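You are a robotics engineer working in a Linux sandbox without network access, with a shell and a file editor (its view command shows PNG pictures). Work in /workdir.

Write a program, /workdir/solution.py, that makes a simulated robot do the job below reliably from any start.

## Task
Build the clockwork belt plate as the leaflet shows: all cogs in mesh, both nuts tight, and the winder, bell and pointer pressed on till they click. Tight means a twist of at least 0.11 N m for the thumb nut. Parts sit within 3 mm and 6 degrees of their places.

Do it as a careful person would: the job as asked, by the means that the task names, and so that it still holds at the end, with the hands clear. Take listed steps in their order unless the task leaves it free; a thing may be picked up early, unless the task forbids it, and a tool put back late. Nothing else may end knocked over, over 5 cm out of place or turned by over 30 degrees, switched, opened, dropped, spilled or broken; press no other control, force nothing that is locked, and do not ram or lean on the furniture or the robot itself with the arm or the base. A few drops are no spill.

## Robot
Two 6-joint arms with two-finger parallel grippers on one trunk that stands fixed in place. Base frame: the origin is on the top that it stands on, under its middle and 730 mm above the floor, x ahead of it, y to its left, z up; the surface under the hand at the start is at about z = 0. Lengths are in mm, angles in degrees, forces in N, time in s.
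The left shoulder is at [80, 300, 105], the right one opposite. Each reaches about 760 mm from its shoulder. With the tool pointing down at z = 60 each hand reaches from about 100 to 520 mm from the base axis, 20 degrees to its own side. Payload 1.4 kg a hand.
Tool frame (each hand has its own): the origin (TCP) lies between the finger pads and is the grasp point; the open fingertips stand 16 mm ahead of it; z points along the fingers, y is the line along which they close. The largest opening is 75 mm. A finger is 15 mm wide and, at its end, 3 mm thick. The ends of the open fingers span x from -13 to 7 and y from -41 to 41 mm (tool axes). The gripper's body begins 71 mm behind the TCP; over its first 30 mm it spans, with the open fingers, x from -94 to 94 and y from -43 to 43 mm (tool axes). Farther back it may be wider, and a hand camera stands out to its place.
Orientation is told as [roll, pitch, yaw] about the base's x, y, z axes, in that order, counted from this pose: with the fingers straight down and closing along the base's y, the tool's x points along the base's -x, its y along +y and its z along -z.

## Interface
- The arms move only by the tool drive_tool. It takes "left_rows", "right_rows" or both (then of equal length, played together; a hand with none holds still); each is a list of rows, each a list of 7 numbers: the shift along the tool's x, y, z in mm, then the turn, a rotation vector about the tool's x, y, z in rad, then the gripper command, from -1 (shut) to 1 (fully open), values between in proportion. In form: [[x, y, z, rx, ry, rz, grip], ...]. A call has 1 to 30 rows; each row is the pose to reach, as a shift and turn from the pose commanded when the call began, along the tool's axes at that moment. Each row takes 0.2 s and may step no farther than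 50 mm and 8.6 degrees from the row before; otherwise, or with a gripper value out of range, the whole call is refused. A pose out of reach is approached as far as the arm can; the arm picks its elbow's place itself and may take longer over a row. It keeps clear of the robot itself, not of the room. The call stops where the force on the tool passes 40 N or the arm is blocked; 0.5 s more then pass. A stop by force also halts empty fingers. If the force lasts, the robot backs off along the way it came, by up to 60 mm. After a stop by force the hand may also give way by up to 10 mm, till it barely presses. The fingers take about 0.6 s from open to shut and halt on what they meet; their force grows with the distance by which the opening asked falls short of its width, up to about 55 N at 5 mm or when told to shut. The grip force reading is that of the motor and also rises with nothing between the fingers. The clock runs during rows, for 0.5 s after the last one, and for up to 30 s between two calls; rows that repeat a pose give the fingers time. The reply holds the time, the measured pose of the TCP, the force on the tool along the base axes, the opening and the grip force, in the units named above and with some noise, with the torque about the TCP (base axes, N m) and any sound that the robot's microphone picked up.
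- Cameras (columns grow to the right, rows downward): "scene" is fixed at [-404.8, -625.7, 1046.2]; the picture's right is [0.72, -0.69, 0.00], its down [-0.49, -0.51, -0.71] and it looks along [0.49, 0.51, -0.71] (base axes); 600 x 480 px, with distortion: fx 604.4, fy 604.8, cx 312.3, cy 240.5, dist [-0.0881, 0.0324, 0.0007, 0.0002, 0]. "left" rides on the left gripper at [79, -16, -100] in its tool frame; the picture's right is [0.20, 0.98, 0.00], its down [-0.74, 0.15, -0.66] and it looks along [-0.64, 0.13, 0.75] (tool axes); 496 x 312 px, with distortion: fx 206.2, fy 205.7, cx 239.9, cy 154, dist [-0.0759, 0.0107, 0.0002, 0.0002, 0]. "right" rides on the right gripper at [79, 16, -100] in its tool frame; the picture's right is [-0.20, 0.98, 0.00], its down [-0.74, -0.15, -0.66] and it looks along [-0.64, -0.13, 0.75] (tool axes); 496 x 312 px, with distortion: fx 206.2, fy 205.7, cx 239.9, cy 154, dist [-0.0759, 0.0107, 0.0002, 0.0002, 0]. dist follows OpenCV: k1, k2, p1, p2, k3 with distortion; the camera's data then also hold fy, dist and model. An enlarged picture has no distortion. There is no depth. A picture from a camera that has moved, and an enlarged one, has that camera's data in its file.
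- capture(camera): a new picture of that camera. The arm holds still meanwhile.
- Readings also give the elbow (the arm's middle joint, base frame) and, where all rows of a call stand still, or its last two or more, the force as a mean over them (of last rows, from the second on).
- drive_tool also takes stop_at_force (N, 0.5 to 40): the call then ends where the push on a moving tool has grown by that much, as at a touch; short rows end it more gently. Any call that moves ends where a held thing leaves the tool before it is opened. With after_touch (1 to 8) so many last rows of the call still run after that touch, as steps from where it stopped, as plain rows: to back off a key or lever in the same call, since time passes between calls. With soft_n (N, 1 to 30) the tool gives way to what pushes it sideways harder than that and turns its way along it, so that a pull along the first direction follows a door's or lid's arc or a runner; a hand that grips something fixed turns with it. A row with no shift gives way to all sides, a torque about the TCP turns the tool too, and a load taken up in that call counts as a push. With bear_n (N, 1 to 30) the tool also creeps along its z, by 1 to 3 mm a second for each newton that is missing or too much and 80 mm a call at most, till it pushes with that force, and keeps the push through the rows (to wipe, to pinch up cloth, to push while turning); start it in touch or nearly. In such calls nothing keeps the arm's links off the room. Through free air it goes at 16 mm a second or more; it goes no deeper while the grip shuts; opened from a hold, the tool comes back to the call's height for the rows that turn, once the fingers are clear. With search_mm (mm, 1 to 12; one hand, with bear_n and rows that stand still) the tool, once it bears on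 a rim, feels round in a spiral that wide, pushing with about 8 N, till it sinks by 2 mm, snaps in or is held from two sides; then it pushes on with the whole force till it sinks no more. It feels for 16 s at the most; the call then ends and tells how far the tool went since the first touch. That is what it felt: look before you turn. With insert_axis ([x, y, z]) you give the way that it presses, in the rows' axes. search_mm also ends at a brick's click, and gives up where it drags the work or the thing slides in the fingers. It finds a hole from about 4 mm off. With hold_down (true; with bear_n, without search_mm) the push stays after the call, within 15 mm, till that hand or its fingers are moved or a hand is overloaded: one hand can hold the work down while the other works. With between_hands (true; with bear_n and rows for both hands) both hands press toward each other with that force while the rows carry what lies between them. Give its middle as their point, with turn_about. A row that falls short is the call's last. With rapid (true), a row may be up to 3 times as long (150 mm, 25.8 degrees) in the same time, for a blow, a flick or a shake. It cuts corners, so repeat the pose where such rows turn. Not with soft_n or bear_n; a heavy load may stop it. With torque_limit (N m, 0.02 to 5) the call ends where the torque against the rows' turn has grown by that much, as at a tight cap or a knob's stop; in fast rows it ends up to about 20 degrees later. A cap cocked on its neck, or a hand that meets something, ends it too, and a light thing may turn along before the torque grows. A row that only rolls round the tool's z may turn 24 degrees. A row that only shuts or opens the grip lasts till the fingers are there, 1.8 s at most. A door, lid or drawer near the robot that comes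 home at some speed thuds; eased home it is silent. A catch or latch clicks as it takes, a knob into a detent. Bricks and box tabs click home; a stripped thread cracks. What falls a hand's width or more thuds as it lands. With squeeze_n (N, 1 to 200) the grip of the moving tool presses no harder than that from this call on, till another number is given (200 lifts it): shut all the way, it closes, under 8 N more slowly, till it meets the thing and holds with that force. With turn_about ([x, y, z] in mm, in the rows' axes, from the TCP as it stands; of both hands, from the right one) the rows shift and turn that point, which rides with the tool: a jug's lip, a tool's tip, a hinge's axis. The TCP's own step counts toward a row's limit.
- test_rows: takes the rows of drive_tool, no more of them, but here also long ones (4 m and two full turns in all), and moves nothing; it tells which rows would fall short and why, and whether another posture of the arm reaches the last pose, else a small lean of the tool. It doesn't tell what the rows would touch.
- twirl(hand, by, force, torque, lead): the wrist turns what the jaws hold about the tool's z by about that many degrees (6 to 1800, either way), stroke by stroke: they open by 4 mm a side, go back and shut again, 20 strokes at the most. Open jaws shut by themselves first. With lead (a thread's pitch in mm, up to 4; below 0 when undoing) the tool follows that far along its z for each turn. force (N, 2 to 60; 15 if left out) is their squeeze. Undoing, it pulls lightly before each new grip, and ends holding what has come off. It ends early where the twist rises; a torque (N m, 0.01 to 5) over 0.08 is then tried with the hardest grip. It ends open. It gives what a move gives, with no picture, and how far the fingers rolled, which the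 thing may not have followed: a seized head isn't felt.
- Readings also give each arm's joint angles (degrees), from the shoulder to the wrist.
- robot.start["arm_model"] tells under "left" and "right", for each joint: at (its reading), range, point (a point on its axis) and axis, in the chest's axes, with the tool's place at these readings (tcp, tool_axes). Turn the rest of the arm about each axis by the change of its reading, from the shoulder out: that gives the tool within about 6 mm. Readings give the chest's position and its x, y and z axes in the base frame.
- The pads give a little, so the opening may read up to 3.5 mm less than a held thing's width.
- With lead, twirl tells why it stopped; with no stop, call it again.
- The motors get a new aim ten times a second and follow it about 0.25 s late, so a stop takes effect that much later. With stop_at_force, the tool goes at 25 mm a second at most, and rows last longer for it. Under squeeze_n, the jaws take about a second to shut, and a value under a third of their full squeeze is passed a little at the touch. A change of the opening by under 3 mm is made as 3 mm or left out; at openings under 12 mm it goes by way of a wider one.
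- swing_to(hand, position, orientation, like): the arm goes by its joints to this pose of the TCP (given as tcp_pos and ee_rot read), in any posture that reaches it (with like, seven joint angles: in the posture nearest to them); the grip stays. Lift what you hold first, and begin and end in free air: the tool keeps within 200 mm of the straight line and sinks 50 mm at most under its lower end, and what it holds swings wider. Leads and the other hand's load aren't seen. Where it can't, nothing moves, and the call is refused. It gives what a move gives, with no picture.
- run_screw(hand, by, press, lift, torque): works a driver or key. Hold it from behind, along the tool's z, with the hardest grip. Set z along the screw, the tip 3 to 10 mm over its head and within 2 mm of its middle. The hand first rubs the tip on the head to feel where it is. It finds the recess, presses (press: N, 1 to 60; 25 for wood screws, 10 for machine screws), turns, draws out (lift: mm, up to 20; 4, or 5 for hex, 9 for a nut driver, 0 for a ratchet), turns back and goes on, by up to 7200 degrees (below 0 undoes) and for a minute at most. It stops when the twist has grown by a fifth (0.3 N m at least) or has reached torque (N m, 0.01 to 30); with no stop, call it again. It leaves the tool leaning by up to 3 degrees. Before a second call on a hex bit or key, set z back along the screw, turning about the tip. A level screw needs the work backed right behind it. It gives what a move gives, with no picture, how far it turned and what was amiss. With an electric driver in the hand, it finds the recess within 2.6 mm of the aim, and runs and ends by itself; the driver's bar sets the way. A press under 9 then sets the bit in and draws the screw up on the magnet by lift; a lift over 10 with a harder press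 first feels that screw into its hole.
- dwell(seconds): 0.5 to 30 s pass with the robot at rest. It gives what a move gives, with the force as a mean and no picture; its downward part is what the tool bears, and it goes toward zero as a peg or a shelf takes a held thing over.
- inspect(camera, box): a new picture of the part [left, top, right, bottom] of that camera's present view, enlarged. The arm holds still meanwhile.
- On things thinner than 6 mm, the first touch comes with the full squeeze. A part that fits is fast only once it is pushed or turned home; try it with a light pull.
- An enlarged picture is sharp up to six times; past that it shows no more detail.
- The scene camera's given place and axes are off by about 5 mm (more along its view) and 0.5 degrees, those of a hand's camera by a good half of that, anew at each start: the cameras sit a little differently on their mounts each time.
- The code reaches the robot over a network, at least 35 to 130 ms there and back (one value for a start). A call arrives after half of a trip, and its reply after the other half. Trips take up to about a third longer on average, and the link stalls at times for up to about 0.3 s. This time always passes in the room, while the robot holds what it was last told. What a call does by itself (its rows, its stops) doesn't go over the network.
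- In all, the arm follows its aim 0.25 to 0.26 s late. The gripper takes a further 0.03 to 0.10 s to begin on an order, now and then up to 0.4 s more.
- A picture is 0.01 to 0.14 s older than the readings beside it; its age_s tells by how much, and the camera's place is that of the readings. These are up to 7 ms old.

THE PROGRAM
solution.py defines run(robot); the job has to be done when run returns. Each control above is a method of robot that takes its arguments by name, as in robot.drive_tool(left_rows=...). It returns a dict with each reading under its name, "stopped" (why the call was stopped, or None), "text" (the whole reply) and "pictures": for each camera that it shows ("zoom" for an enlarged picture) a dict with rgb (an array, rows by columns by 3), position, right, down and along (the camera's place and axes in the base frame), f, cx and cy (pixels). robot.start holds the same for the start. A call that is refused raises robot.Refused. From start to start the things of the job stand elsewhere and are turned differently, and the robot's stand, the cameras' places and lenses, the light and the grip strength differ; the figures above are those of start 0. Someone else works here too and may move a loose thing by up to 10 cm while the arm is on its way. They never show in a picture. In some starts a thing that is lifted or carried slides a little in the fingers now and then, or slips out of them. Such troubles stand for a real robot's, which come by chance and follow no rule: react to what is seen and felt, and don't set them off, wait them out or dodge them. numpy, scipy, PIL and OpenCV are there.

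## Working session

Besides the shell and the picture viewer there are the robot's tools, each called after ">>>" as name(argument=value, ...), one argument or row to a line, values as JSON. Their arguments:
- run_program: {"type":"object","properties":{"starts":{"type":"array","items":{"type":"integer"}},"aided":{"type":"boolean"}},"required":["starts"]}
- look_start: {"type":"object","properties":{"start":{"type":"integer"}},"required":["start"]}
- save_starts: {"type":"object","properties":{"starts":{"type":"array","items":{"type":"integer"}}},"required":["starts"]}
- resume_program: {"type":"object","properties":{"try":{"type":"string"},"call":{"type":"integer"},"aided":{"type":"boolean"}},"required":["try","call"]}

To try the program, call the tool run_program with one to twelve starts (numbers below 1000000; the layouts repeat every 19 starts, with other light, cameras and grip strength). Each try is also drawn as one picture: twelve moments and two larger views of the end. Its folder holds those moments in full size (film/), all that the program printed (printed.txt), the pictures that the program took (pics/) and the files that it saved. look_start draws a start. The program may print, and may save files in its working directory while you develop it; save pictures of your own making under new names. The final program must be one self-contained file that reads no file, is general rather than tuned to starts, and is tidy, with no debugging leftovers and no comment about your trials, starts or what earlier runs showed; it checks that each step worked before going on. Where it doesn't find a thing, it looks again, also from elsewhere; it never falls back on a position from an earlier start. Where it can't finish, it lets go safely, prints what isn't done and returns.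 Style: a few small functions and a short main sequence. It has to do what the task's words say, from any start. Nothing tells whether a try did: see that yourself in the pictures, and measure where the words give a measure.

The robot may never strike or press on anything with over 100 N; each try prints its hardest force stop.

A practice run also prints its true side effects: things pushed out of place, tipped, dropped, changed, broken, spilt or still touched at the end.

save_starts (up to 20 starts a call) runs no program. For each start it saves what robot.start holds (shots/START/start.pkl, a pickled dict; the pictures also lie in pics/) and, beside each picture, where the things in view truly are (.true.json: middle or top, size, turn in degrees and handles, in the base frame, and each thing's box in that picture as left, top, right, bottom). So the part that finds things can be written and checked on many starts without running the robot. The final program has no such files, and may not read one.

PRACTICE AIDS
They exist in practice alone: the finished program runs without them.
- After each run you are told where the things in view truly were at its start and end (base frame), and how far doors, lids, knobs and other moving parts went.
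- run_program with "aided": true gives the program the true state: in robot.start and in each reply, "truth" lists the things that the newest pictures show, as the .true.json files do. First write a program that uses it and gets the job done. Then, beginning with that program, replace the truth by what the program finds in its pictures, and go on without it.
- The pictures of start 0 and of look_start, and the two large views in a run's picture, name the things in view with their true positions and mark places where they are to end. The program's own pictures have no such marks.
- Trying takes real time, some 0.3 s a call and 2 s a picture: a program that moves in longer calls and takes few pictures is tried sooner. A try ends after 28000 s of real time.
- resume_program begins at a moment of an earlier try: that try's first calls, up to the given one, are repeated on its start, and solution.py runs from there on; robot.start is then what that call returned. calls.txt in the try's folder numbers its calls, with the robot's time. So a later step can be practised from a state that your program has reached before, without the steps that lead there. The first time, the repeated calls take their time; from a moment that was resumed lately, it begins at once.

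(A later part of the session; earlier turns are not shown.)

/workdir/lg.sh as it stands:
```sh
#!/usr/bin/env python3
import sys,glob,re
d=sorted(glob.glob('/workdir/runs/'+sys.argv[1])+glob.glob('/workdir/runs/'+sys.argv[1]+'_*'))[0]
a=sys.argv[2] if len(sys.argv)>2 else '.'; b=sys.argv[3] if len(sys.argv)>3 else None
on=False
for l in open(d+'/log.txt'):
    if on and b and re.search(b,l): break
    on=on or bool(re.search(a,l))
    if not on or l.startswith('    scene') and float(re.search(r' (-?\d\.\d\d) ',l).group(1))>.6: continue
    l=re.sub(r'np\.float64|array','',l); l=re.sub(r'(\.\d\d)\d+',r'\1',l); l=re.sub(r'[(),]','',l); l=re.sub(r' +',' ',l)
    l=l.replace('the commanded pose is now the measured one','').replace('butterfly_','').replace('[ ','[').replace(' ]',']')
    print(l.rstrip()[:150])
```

View /workdir/view/a.png

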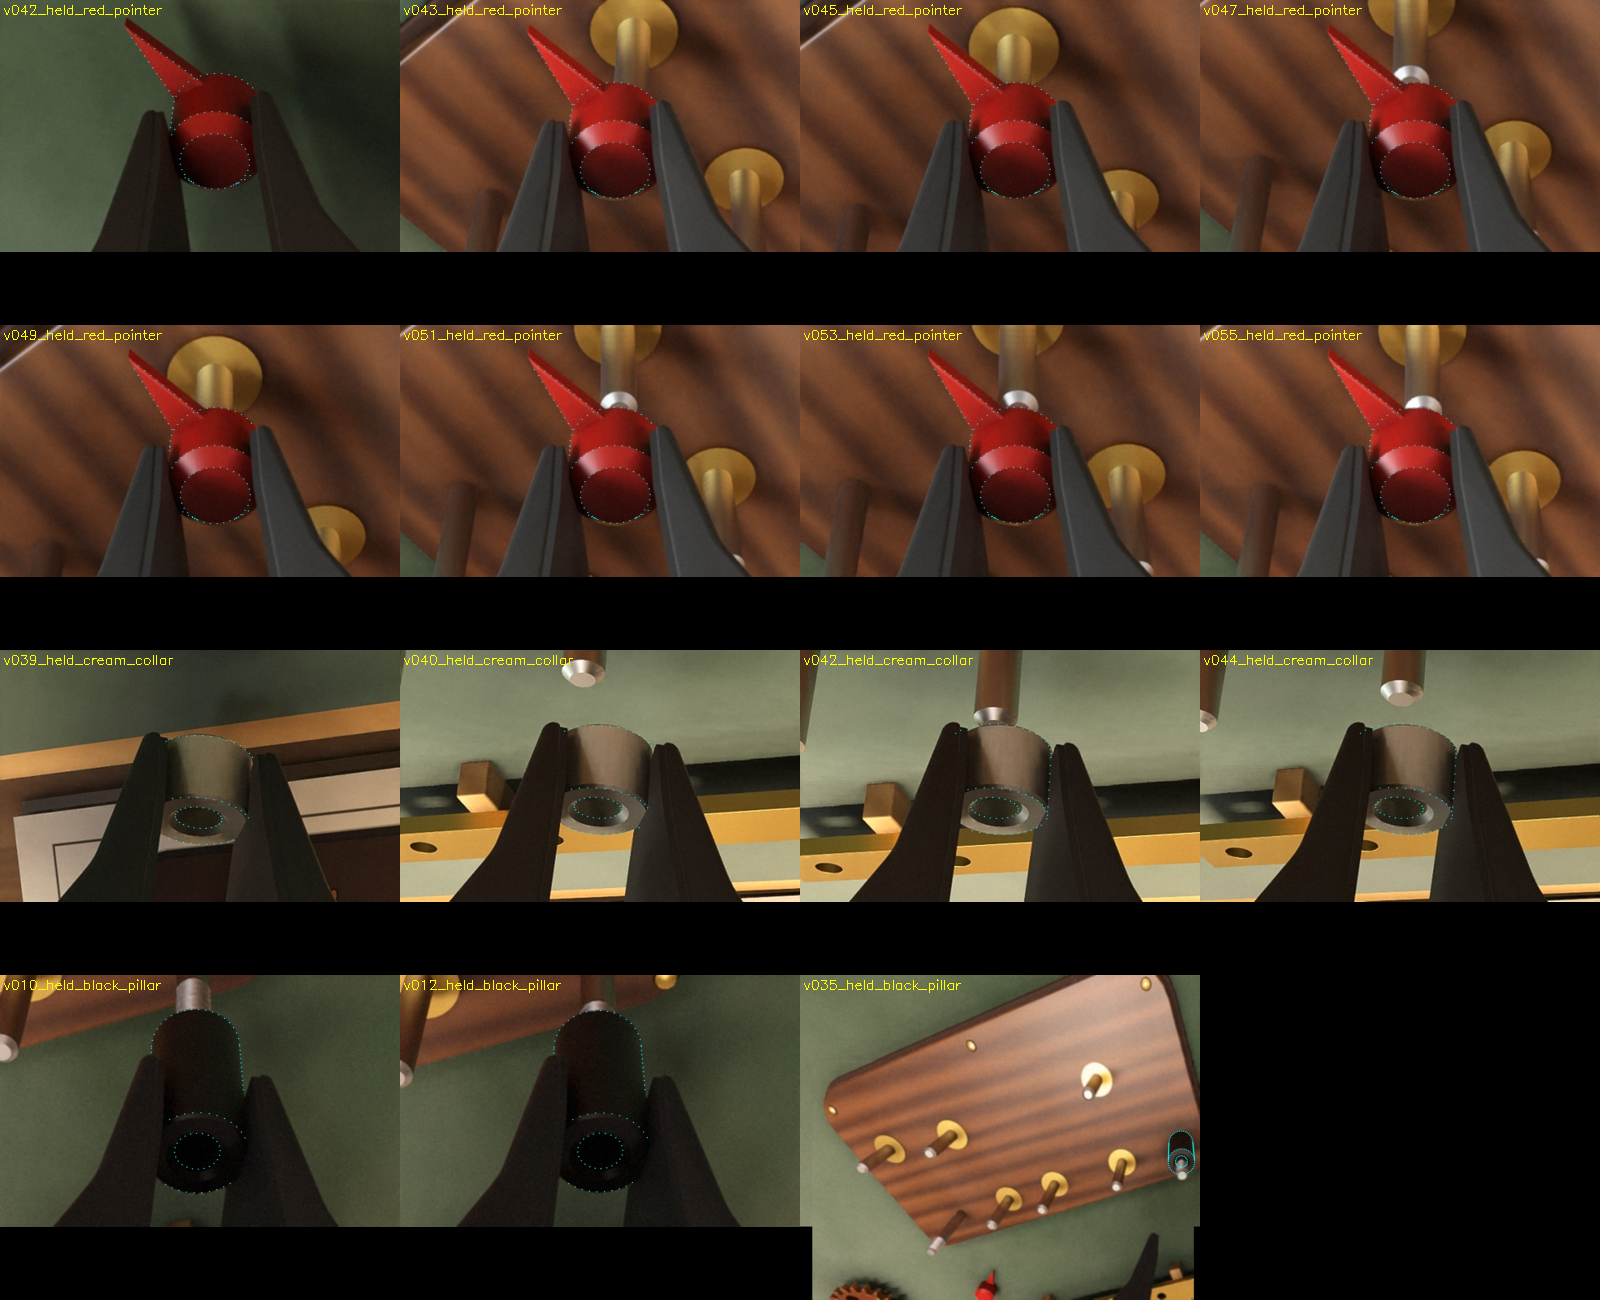

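```bash
cd /workdir && ./lg.sh 026_start33 "== step 14" | grep -v -E "gap|stops so far'\]$|: .'\]$" | cut -c1-130 | head -90; ./lg.sh 026_start33 "does not go on its pin" "== step 13" | grep -v -E "gap|: .'\]$" | cut -c1-170 | head -30
```

```text
== step 14 red pointer: call 1091 5214 s sim 1694
red pointer [407.94 -222.66 8.99] right 6.42
 ! 1092 drive_tool None ['stops so far: 1 the hardest at 40 N']
 ! 1093 drive_tool None ['stops so far: 1 the hardest at 40 N']
 ! 1094 drive_tool None ['stops so far: 1 the hardest at 40 N']
 v245_loose_red_pointer 0.79 [401.49 -225.61 9.11] 1.0
 loose [401.03 -225.53 9.98] 0.98
 ! 1097 drive_tool None ['stops so far: 1 the hardest at 40 N']
 ! 1098 drive_tool None ['stops so far: 1 the hardest at 40 N']
 ! 1099 drive_tool None ['stops so far: 1 the hardest at 40 N']
 ! 1100 drive_tool None ['stops so far: 1 the hardest at 40 N']
 ! 1101 drive_tool None ['stops so far: 1 the hardest at 40 N']
 ! 1102 drive_tool None ['stops so far: 1 the hardest at 40 N']
 v246_held_red_pointer 0.67 [0.3 0.47 0.65 -0.28 1.63 -5.07]
 ! 1104 drive_tool None ['stops so far: 1 the hardest at 40 N']
 v247_held_red_pointer 0.67 [-0.03 -0.17 0.27 -0.12 -0.34 0.75]
 v248_plate 0.50 [318.55 96.95 -1.83 0.37 0.49 1.91] 437
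 ! 1108 drive_tool None ['stops so far: 1 the hardest at 40 N']
 ! 1109 drive_tool None ['stops so far: 1 the hardest at 40 N']
 depth 6.5 -3.34 [1.21 -0.34]
 ! 1110 drive_tool None ['stops so far: 1 the hardest at 40 N']
 v249_held_red_pointer 0.67 [-0.11 -2.39 3.67 0.6 0.16 -0.27]
 v250_plate 0.43 [318.68 98.35 -1.19 0.57 0.12 2.01] 505
 ! 1114 drive_tool None ['stops so far: 1 the hardest at 40 N']
 ! 1115 drive_tool None ['stops so far: 1 the hardest at 40 N']
 ! 1116 drive_tool None ['stops so far: 1 the hardest at 40 N']
 ! 1117 drive_tool None ['stops so far: 1 the hardest at 40 N']
 ! 1118 drive_tool None ['stops so far: 1 the hardest at 40 N']
 depth 9 7.70 [-0.84 -0.01]
 v251_held_red_pointer 0.60 [-0.21 -3.97 3.55 -0.86 -6.01 -0.49]
 ! 1120 drive_tool None ['stops so far: 1 the hardest at 40 N']
 ! 1121 drive_tool None ['stops so far: 1 the hardest at 40 N']
 press 8 3.50 [-0.73 -4.02] 0.41 [0.9 1.3 11.6]
 ! 1122 drive_tool None ['stops so far: 1 the hardest at 40 N']
 press 14 2.39 [-0.96 -4.08] 0.61 [0.3 0.8 16.5]
 ! 1123 drive_tool None ['stops so far: 1 the hardest at 40 N']
 press 18 1.89 [-1.25 -3.98] 0.61 [0.2 0.8 18.5]
 ! 1124 drive_tool None ['stops so far: 1 the hardest at 40 N']
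 press 22 0.99 [-1.37 -4.11] 0.62 [0.0 0.6 21.2]
 ! 1125 drive_tool None ['stops so far: 1 the hardest at 40 N']
 press 26 -0.29 [-1.72 -5.15] 0.64 [-1.5 -1.1 26.6]
 ! 1126 drive_tool None ['stops so far: 1 the hardest at 40 N']
 press 29 -1.78 [-2.47 -5.78] 0.75 [0.2 1.3 28.5]
 ! 1127 drive_tool None ['stops so far: 1 the hardest at 40 N']
 ! 1128 drive_tool None ['stops so far: 1 the hardest at 40 N']
 ! 1129 drive_tool None ['stops so far: 1 the hardest at 40 N']
 v252_plate 0.39 [318.82 99.5 -1.35 0.9 0.63 2.49] 659
 v253_plate 0.39 [318.67 99.65 -1.46 0.91 0.83 2.54] 661
Setback: the plate is not seen.
 ! 1132 drive_tool None ['stops so far: 1 the hardest at 40 N']
 ! 1133 drive_tool None ['stops so far: 1 the hardest at 40 N']
 ! 1134 drive_tool None ['stops so far: 1 the hardest at 40 N']
 ! 1135 drive_tool None ['stops so far: 1 the hardest at 40 N']
 v254_plate 0.67 [316.08 98.71 -0.9 -0.01 0. 2.67] 1226
 scene black pillar 0.42 [204.44 465.82 9.45] 9.5
 ! 1150 drive_tool None ['stops so far: 1 the hardest at 40 N']
 ! 1151 drive_tool None ['stops so far: 1 the hardest at 40 N']
 v255_plate 0.58 [315.13 98.5 -1.38 -0.39 0.11 2.52] 719
 v256_held_red_pointer 0.80 [0.59 -0.5 0.26 1.32 -1.8 -4.01]
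 check 0.79 1.19 [0.01] 2.22 -93.33
 ! 1153 drive_tool None ['stops so far: 1 the hardest at 40 N']
 ! 1154 drive_tool None ['stops so far: 1 the hardest at 40 N']
 ! 1155 drive_tool None ['stops so far: 1 the hardest at 40 N']
 ! 1156 drive_tool None ['stops so far: 1 the hardest at 40 N']
 ! 1157 drive_tool None ['stops so far: 1 the hardest at 40 N']
 v257_held_red_pointer 0.72 [-0.23 0.12 2.83 0.97 -0.6 2.07]
 ! 1159 drive_tool None ['stops so far: 1 the hardest at 40 N']
 ! 1160 drive_tool None ['stops so far: 1 the hardest at 40 N']
 press 8 2.96 [0.34 -0.38] -0.15 [-2.2 2.4 10.5]
 ! 1161 drive_tool None ['stops so far: 1 the hardest at 40 N']
 press 14 2.51 [-0.01 -0.75] -0.04 [-1.9 2.4 16.0]
 ! 1162 drive_tool None ['heard: snap' 'stops so far: 1 the hardest at 40 N']
 press 18 2.29 [-0.13 -0.73] 0.05 [-0.9 1.1 19.0]
 ! 1163 drive_tool None ['stops so far: 1 the hardest at 40 N']
 ! 1164 drive_tool None ['stops so far: 1 the hardest at 40 N']
 ! 1165 drive_tool None ['stops so far: 1 the hardest at 40 N']
 v258_plate 0.56 [316.21 96.91 -1.09 -0.28 0.08 2.89] 786
 v259_held_red_pointer 0.76 [0.62 -0.47 1.59 1.62 -0.81 -3.35]
 check 0.75 2.51 [0.] 1.80 -93.31
Setback: the red pointer has not gone home.
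 ! 1167 drive_tool None ['stops so far: 1 the hardest at 40 N']
 ! 1168 drive_tool None ['stops so far: 1 the hardest at 40 N']
 ! 1169 drive_tool None ['stops so far: 1 the hardest at 40 N']
 v260_plate 0.61 [315.45 97.79 -0.16 -0.11 0.03 2.63] 632
 v261_held_red_pointer 0.77 [0.49 -1.54 -1.02 -0.13 -2. 0.86]
 check 0.77 1.55 [0.01] 2.00 -92.45
 ! 1171 drive_tool None ['stops so far: 1 the hardest at 40 N']
 ! 1172 drive_tool None ['stops so far: 1 the hardest at 40 N']
 v262_held_red_pointer 0.73 [-0.4 0.62 1.64 0.53 -1.17 -1.43]
 ! 1174 drive_tool None ['stops so far: 1 the hardest at 40 N']
Setback: the butterfly winder does not go on its pin.
butterfly winder [313.65 -98.57 16.17] left inf
 v215_loose_winder 0.83 [310.04 -98.54 16.71] 102.2
 loose [310.04 -98.54 16.71] -1.17
 v216_held_winder 0.82 [-0.88 -0.15 -0.88 1.07 -2.13 -2.4]
butterfly winder [307.96 -93.45 17.4] right 19.13
 v217_loose_winder 0.79 [305.41 -94.75 15.4] 103.1
 loose [305.41 -94.75 15.4] -2.94
 ! 988 drive_tool stopped in row 1 right hand: the force on the tool passed its limit at 40 N the readings are from after the stop;  ['stops so far: 1
 ! 989 swing_to None ['stops so far: 1 the hardest at 40 N']
Setback: the right arm stopped: stopped in row 1 right hand: the force on the tool passed its limit at 40 N the readings are from after the stop; .
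 ! 990 drive_tool stopped in row 3 right hand: the held thing left the tool;  ['stops so far: 1 the hardest at 40 N' 'stopped in row 3 right hand: the
 ! 991 swing_to None ['stops so far: 1 the hardest at 40 N']
Setback: the right arm stopped: stopped in row 3 right hand: the held thing left the tool; .
 ! 992 drive_tool None ['stops so far: 1 the hardest at 40 N']
 ! 993 drive_tool None ['stops so far: 1 the hardest at 40 N']
butterfly winder [305.41 -94.75 18.35] right 21.04
 ! 994 drive_tool None ['stops so far: 1 the hardest at 40 N']
 v218_loose_winder 0.78 [329.9 -94.7 14.61] 101.8
 loose [329.9 -94.7 14.61] -3.20
 ! 996 drive_tool None ['stops so far: 1 the hardest at 40 N']
 v219_loose_winder 0.84 [330.62 -94.89 15.55] 101.4
 loose [330.62 -94.89 15.55] -1.98
 ! 998 drive_tool None ['stops so far: 1 the hardest at 40 N']
 ! 999 drive_tool None ['stops so far: 1 the hardest at 40 N']
 ! 1000 drive_tool None ['stops so far: 1 the hardest at 40 N']
 ! 1001 drive_tool None ['stops so far: 1 the hardest at 40 N']
 ! 1002 drive_tool None ['stops so far: 1 the hardest at 40 N']
 ! 1003 drive_tool None ['stops so far: 1 the hardest at 40 N']
 v220_held_winder 0.89 [1.31 -0.37 0.55 0.9 -0.7 -1.78]
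```

```bash
cd /workdir && cat runs/028_start0/pics/0{25,26}_zoom.json 2>/dev/null| head -c 900; ls runs/028_start0/pics | head -70 | tr '\n' ' '; ls runs/026_start26/pics | wc -l; ./lg.sh 026_start26 "== step 12" | grep -v -E "gap|scene" | cut -c1-130 | head -50
```

```text
{"position": [-404.8, -625.7, 1046.2], "right": [0.7233, -0.6905, 0.0], "down": [-0.4882, -0.5114, -0.7072], "along": [0.4884, 0.5116, -0.707], "f": 3377.2, "cx": -693.9, "cy": 191.6, "age_s": 0.036}{"position": [-404.8, -625.7, 1046.2], "right": [0.7233, -0.6905, 0.0], "down": [-0.4882, -0.5114, -0.7072], "along": [0.4884, 0.5116, -0.707], "f": 3352.8, "cx": -688.9, "cy": -257.3, "age_s": 0.053}000_left.json 000_left.png 000_right.json 000_right.png 000_scene.json 000_scene.png 009_zoom.json 009_zoom.png 010_zoom.json 010_zoom.png 011_zoom.json 011_zoom.png 012_zoom.json 012_zoom.png 013_zoom.json 013_zoom.png 014_zoom.json 014_zoom.png 015_zoom.json 015_zoom.png 016_zoom.json 016_zoom.png 017_zoom.json 017_zoom.png 018_zoom.json 018_zoom.png 019_zoom.json 019_zoom.png 020_zoom.json 020_zoom.png 021_zoom.json 021_zoom.png 023_zoom.json 023_zoom.png 024_zoom.json 024_zoom.png 025_zoom.json 025_zoom.png 026_zoom.json 026_zoom.png 027_zoom.json 027_zoom.png 031_zoom.json 031_zoom.png 032_zoom.json 032_zoom.png 033_zoom.json 033_zoom.png 034_zoom.json 034_zoom.png 035_zoom.json 035_zoom.png 038_zoom.json 038_zoom.png 039_zoom.json 039_zoom.png 040_zoom.json 040_zoom.png 042_zoom.json 042_zoom.png 044_zoom.json 044_zoom.png 045_zoom.json 045_zoom.png 047_zoom.json 047_zoom.png 048_zoom.json 048_zoom.png 051_zoom.json 051_zoom.png 1062
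== step 12 butterfly winder: call 907 4365 s sim 1583
butterfly winder [448.53 302.49 38.25] left inf
Setback: there is no way to bring the butterfly winder within reach.
 v207_plate 0.62 [274.39 196.68 -0.21 -0.04 0.05 -0.75] 1252
butterfly winder [451.26 222.13 35.22] left inf
Setback: there is no way to bring the butterfly winder within reach.
 v208_plate 0.62 [274.37 196.65 -0.2 -0.04 0.06 -0.75] 1252
butterfly winder [452.8 272.61 34.53] left inf
Setback: there is no way to bring the butterfly winder within reach.
 v209_plate 0.62 [274.37 196.65 -0.21 -0.04 0.06 -0.74] 1252
butterfly winder [463.11 531.84 22.41] left inf
Setback: there is no way to bring the butterfly winder within reach.
 v210_plate 0.62 [274.38 196.66 -0.21 -0.04 0.06 -0.74] 1252
butterfly winder [463.44 566.16 22.28] left inf
Setback: there is no way to bring the butterfly winder within reach.
FAILED butterfly winder Traceback most recent call last:
 File "solution.py" line 1678 in run
 try: installbenchpart
 ~~~~~~~^^^^^^^^^^^^
 File "solution.py" line 1580 in install
 raise Troublef"the {part.name} could not be fitted"
<run_path>.Trouble: the butterfly winder could not be fitted

== step 13 silver bell: call 946 4962 s sim 1623
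silver bell [473.64 -29. 16.22] right 13.60
 v211_plate 0.19 [276.65 207.89 1.21 -1.59 1.15 -5.41] 1022
 v212_plate 0.19 [274.09 209.53 0.83 -1.68 -1.39 -1.88] 615
 v213_plate 0.16 [280.68 217.36 0.59 0.1 0.59 -7.57] 957
 v214_plate 0.12 [275.66 223.46 6.45 1.02 -1.35 -2.8] 1126
 v215_plate 0.29 [279.89 214.96 -0.44 -1.42 1.69 -4.62] 356
Setback: the right camera does not find the plate.
 v216_plate 0.62 [274.38 196.65 -0.21 -0.04 0.06 -0.75] 1252
silver bell [472.77 -27.6 16.76] right 14.27
 v217_plate 0.19 [279.65 214.22 2.49 -0.88 1.31 -5.23] 944
 v218_plate 0.24 [277.68 211.49 4.05 -0.6 -2.89 -8.33] 504
 v219_plate 0.20 [273.27 212.27 0.85 -0.78 -1.03 -2.08] 965
 v220_plate 0.13 [283.28 220.87 -0.02 0.05 -0.57 -7.91] 1121
 v221_plate 0.29 [280.81 217.29 0.1 2.71 0.15 -4.35] 428
Setback: the right camera does not find the plate.
 v222_plate 0.62 [274.39 196.66 -0.21 -0.04 0.06 -0.75] 1252
silver bell [473.17 -30.07 16.51] right 16.01
 v223_plate 0.17 [280.71 216.11 -2.59 -0.69 1.22 -5.19] 1062
 v224_plate 0.19 [276.29 214.78 0.6 -1.53 -1.33 -8.42] 460
 v225_plate 0.24 [272.66 214.63 4.55 0.18 -4.03 -2.3] 930
 v226_plate 0.09 [288.68 224.41 -5.55 -0.45 -0.32 -10.75] 1124
 v227_plate 0.29 [280.48 216.19 0.01 2.25 0.21 -4.46] 436
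Setback: the right camera does not find the plate.
 v228_plate 0.62 [274.38 196.65 -0.21 -0.04 0.06 -0.75] 1252
silver bell [474.1 -30.5 15.9] right 17.79
 v229_plate 0.16 [280.83 213.74 0.99 -0.27 -0.55 -4.86] 1028
```

```bash
cd /workdir && wc -l src/*.py dev/*.py && cat src/a_geom.py src/b_view.py
```

```text
   144 src/a_geom.py
    83 src/b_view.py
   152 src/c_shape.py
   154 src/d_kit.py
   197 src/e_arm.py
   126 src/f_find.py
   165 src/g_bench.py
   151 src/h_plan.py
   163 src/i_skill.py
   196 src/j_fit.py
    39 src/k_main.py
    15 dev/_r.py
    17 dev/c1.py
    58 dev/c2.py
    36 dev/c3.py
    25 dev/calarm.py
    20 dev/calarm2.py
    35 dev/calplate.py
    25 dev/calplate2.py
    39 dev/dims.py
    17 dev/dims2.py
    45 dev/e1.py
    20 dev/e2.py
    27 dev/e3.py
    40 dev/e4.py
     6 dev/ed.py
    14 dev/fing.py
    25 dev/fing2.py
    11 dev/fr.py
    48 dev/kin.py
    66 dev/lib.py
    78 dev/log.py
    15 dev/m1.py
    18 dev/misc.py
     6 dev/r.py
     6 dev/selfc.py
    21 dev/selfc2.py
    11 dev/st.py
    12 dev/t2.py
    18 dev/t_find.py
    19 dev/t_park.py
    21 dev/t_plan.py
    10 dev/t_q.py
    16 dev/t_search.py
    10 dev/undef.py
    87 dev/vis0.py
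    19 dev/x1.py
    34 dev/x2.py
    10 dev/x3.py
    54 dev/x4.py
    58 dev/x5.py
    32 dev/x6.py
  2714 total
"""Builds the clockwork belt plate. Lengths are in mm, angles in degrees, poses are 4 x 4."""
import contextlib
import functools
import itertools
import math
import re
import time
from dataclasses import dataclass

import cv2
import numpy as np
from scipy import fft
from scipy.optimize import least_squares
from scipy.spatial.transform import Rotation

# ---------------------------------------------------------------- geometry

X, Y, Z = np.eye(3)
inv = np.linalg.inv
norm = np.linalg.norm


class Trouble(Exception):
    """A step did not work."""


class Stopped(Trouble):
    """An arm was stopped on its way."""


def shift(x=0.0, y=0.0, z=0.0):
    T = np.eye(4)
    T[:3, 3] = x, y, z
    return T


def turn(axis, angle):
    T = np.eye(4)
    T[:3, :3] = cv2.Rodrigues(math.radians(angle) * np.asarray(axis, float))[0]
    return T


def from_vector(v):
    """The pose for a shift and a rotation vector."""
    return shift(*v[:3]) @ turn(v[3:], 1)


def to_vector(T):
    return np.r_[T[:3, 3], Rotation.from_matrix(T[:3, :3]).as_rotvec(degrees=True)]


def apply(T, points):
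    return points @ T[:3, :3].T + T[:3, 3]


def at(T, position):
    """The pose T, moved to another position."""
    return shift(*(position - T[:3, 3])) @ T


def along_sight(eye, T, rise):
    """The pose T, slid along the line of sight till it is that much higher."""
    ray = T[:3, 3] - eye
    return shift(*ray * rise / ray[2]) @ T


def heading(T):
    return math.degrees(math.atan2(T[1, 0], T[0, 0]))


def levelled(T, height=0.0):
    return shift(*T[:2, 3], height) @ turn(Z, heading(T))


def tilt(T):
    return math.degrees(math.acos(np.clip(T[2, 2], -1, 1)))


def unit(v):
    return v / (norm(v, axis=-1, keepdims=True) + 1e-9)


# ---------------------------------------------------------------- kinematics

SIDE = {"left": 1, "right": -1}
DOWN = turn(Y, 180)
SHOULDER, UPPER_ARM, FOREARM, BEND, WRIST = 20.0, 264.0, 252.24, 13.76, 74.0
FLANGE = shift(44.0, 0, 166.3)
LOWEST = np.array([-148, -88, 2, -88, 2, -118.0])
HIGHEST = np.array([173, 118, 175, 88, 178, 118.0])
HAND_BALLS = np.array([(-23, 0, -21, 49), (-28, 27, -92, 49), (-40, -24, -73, 39), (-39, 21, -175, 50),
                       (66, -15, -100, 22.0)])  # middle, radius
TRUNK_RODS = np.array([(0, 0, 0, 0, 0, 900, 10), (0, 0, 0, 0, 0, 10, 65),
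                       (60, 300, 0, 0, 0, 72, 80), (60, -300, 0, 0, 0, 250, 80.0)])  # start, run, radius


def arm_base(hand):
    return np.array([60, 300 * SIDE[hand], 105.0])


def forward(hand, q):
    """The tool's pose for six joint angles."""
    s = SIDE[hand]
    a, b = math.radians(q[1]), math.radians(q[1] + q[2] - BEND)
    wrist = shift(SHOULDER + UPPER_ARM * math.sin(a) + FOREARM * math.sin(b), 0,
                  UPPER_ARM * math.cos(a) + FOREARM * math.cos(b))
    return (shift(*arm_base(hand)) @ turn(Z, -s * q[0]) @ wrist @ turn(Y, sum(q[1:4]) - 180)
            @ shift(z=-WRIST) @ turn(X, s * (q[4] - 90)) @ turn(Z, s * q[5]) @ DOWN @ FLANGE)


def inverse(hand, T):
    """The joint angles for a tool pose; beyond the arm's length the elbow comes out straight."""
    s = SIDE[hand]
    w = T[:3, 3] - T[:3, :3] @ FLANGE[:3, 3] - arm_base(hand)
    yaw = math.degrees(math.atan2(w[1], w[0]))
    R = turn(Z, -yaw) @ T @ DOWN
    pitch, side, roll = math.atan2(R[0, 2], R[2, 2]), -math.asin(R[1, 2]), math.atan2(R[1, 0], R[1, 1])
    r, h = math.hypot(w[0], w[1]) - SHOULDER + WRIST * math.sin(pitch), w[2] + WRIST * math.cos(pitch)
    c = min(1, max(-1, (r * r + h * h - UPPER_ARM ** 2 - FOREARM ** 2) / (2 * UPPER_ARM * FOREARM)))
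    lift = math.atan2(r, h) - math.atan2(FOREARM * math.sqrt(1 - c * c), UPPER_ARM + FOREARM * c)
    q2, q3 = math.degrees(lift), math.degrees(math.acos(c)) + BEND
    return np.array([-s * yaw, q2, q3, math.degrees(pitch) + 180 - q2 - q3,
                     90 + s * math.degrees(side), s * math.degrees(roll)])


def body_gap(q):
    """How far the left hand, or the right one alike, stays from the pole, the arms' bases and its upper arm."""
    centres = apply(forward("left", q), HAND_BALLS[:, :3])[:, None]
    shoulder = shift(*arm_base("left")) @ turn(Z, -q[0]) @ shift(SHOULDER) @ turn(Y, q[1])
    rods = np.vstack([TRUNK_RODS, np.r_[shoulder[:3, 3], UPPER_ARM * shoulder[:3, 2], 45]])
    offsets, along = centres - rods[:, :3], rods[:, 3:6]
    share = ((offsets * along).sum(axis=2) / (along ** 2).sum(axis=1)).clip(0, 1)
    return (norm(offsets - share[..., None] * along, axis=2) - rods[:, 6] - HAND_BALLS[:, 3:]).min()


def slack(q):
    """How far the joints are from their limits, the elbow from straight and the hand from the robot's body."""
    return min((q - LOWEST).min(), (HIGHEST - q).min(), q[2] - BEND - 15, 4.5 + body_gap(q) / 6)


def tool_reading(reply, hand):
    T = shift(*reply[hand + "_tcp_pos"])
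    T[:3, :3] = Rotation.from_euler("xyz", reply[hand + "_ee_rot"], degrees=True).as_matrix()
    return T @ DOWN
# ---------------------------------------------------------------- pictures

class View:
    """A picture without distortion, with its camera's pose, focal length and centre."""

    def __init__(self, rgb, pose, focal, centre):
        self.rgb, self.pose, self.focal, self.centre = rgb, pose, focal, centre
        self.smooth = cv2.GaussianBlur(np.sqrt(rgb.astype(np.float32) + 8), (0, 0), 0.8)
        self.covered = (rgb.max(axis=2) == 0).astype(np.uint8)
        self.screens = []  # each tells which points, given in the camera's frame, it hides

    @property
    def eye(self):
        return self.pose[:3, 3]

    def pixels(self, points):
        local = apply(inv(self.pose), points)
        return local[..., :2] / np.maximum(local[..., 2:], 1) * self.focal + self.centre

    def shows(self, pixels):
        return sample(1 - self.covered, pixels.reshape(-1, 1, 2)).ravel() > 0

    def grain(self, point):
        """The width of a pixel at that point."""
        return apply(inv(self.pose), point)[2] / self.focal

    def edges(self, pixels, normals, reach):
        """For each pixel: how far along its normal the best edge lies, and how strong it is."""
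        steps = np.arange(-reach - 1, reach + 1.01, 0.5)
        lines = pixels[:, None] + steps[:, None] * normals[:, None]
        along = (normals[:, ::-1] * [1, -1])[:, None]
        colour = sum(sample(self.smooth, lines + k * along) for k in (-1, 0, 1)) / 3
        slope, steps = norm(colour[:, 2:] - colour[:, :-2], axis=2), steps[2:-2]
        before, here, after = slope[:, :-2], slope[:, 1:-1], slope[:, 2:]
        peaks = here * (here >= after) * (here > before)
        best = np.arange(len(pixels)), (peaks * np.exp(-(steps / reach) ** 2)).argmax(axis=1)
        vertex = (before - after)[best] / ((before + after - 2 * here)[best] - 1e-9)
        return steps[best[1]] + np.clip(vertex / 4, -0.5, 0.5), peaks[best]


def sample(image, pixels):
    return cv2.remap(image, pixels.astype(np.float32), None, cv2.INTER_LINEAR)


def camera_pose(picture):
    T = shift(*picture["position"])
    T[:3, :3] = Rotation.from_matrix(np.column_stack([picture[k] for k in ("right", "down", "along")])).as_matrix()
    return T


def photograph(robot, camera, pose, points, zoom):
    """One view of all the points, put together from enlarged pictures."""
    lens = robot.start["pictures"][camera]
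    size = np.array(lens["rgb"].shape[1::-1])
    local = apply(inv(pose), points)
    rays = local[:, :2] / np.maximum(local[:, 2:], 1)
    r2 = (rays ** 2).sum(axis=1, keepdims=True)
    spots = rays * (1 + lens["dist"][0] * r2 + lens["dist"][1] * r2 ** 2) * lens["f"] + [lens["cx"], lens["cy"]]
    hull = cv2.convexHull(np.clip(spots, 0, size).astype(np.float32))
    low, span = hull.min(axis=(0, 1)), np.ptp(hull, axis=(0, 1))
    count = np.maximum(np.ceil(span * zoom / size - 0.25), 1).astype(int)
    tile = size * np.clip(((span / count + 4) / size).max(), 1 / 6, 1)
    tiles = []
    for index in np.ndindex(*count):
        corner = np.clip(low + (np.array(index) + 0.5) * span / count - tile / 2, 0, size - tile)
        frame = (corner + tile * [[0, 0], [1, 0], [1, 1], [0, 1]]).astype(np.float32)
        if not tiles or cv2.intersectConvexConvex(hull, frame)[0] > 0:
            box = [int(round(v)) for v in (*corner, *(corner + tile))]
            tiles.append(robot.inspect(camera=camera, box=box)["pictures"]["zoom"])
    return View(*stitch(tiles, pose))


def stitch(tiles, pose):
    focal = max(t["f"] for t in tiles)
    spans = np.array([[(np.array(corner) - [t["cx"], t["cy"]]) * focal / t["f"]
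                       for corner in ((0, 0), t["rgb"].shape[1::-1])] for t in tiles])
    centre = -spans[:, 0].min(axis=0)
    width, height = np.round(spans[:, 1].max(axis=0) + centre).astype(int)
    rgb = np.zeros((height, width, 3), np.uint8)
    for t, span in zip(tiles, spans):
        warp = np.column_stack([np.eye(2) * focal / t["f"], span[0] + centre])
        cv2.warpAffine(np.maximum(t["rgb"], 1), warp, (width, height), rgb, borderMode=cv2.BORDER_TRANSPARENT)
    return rgb, pose, focal, centre
```

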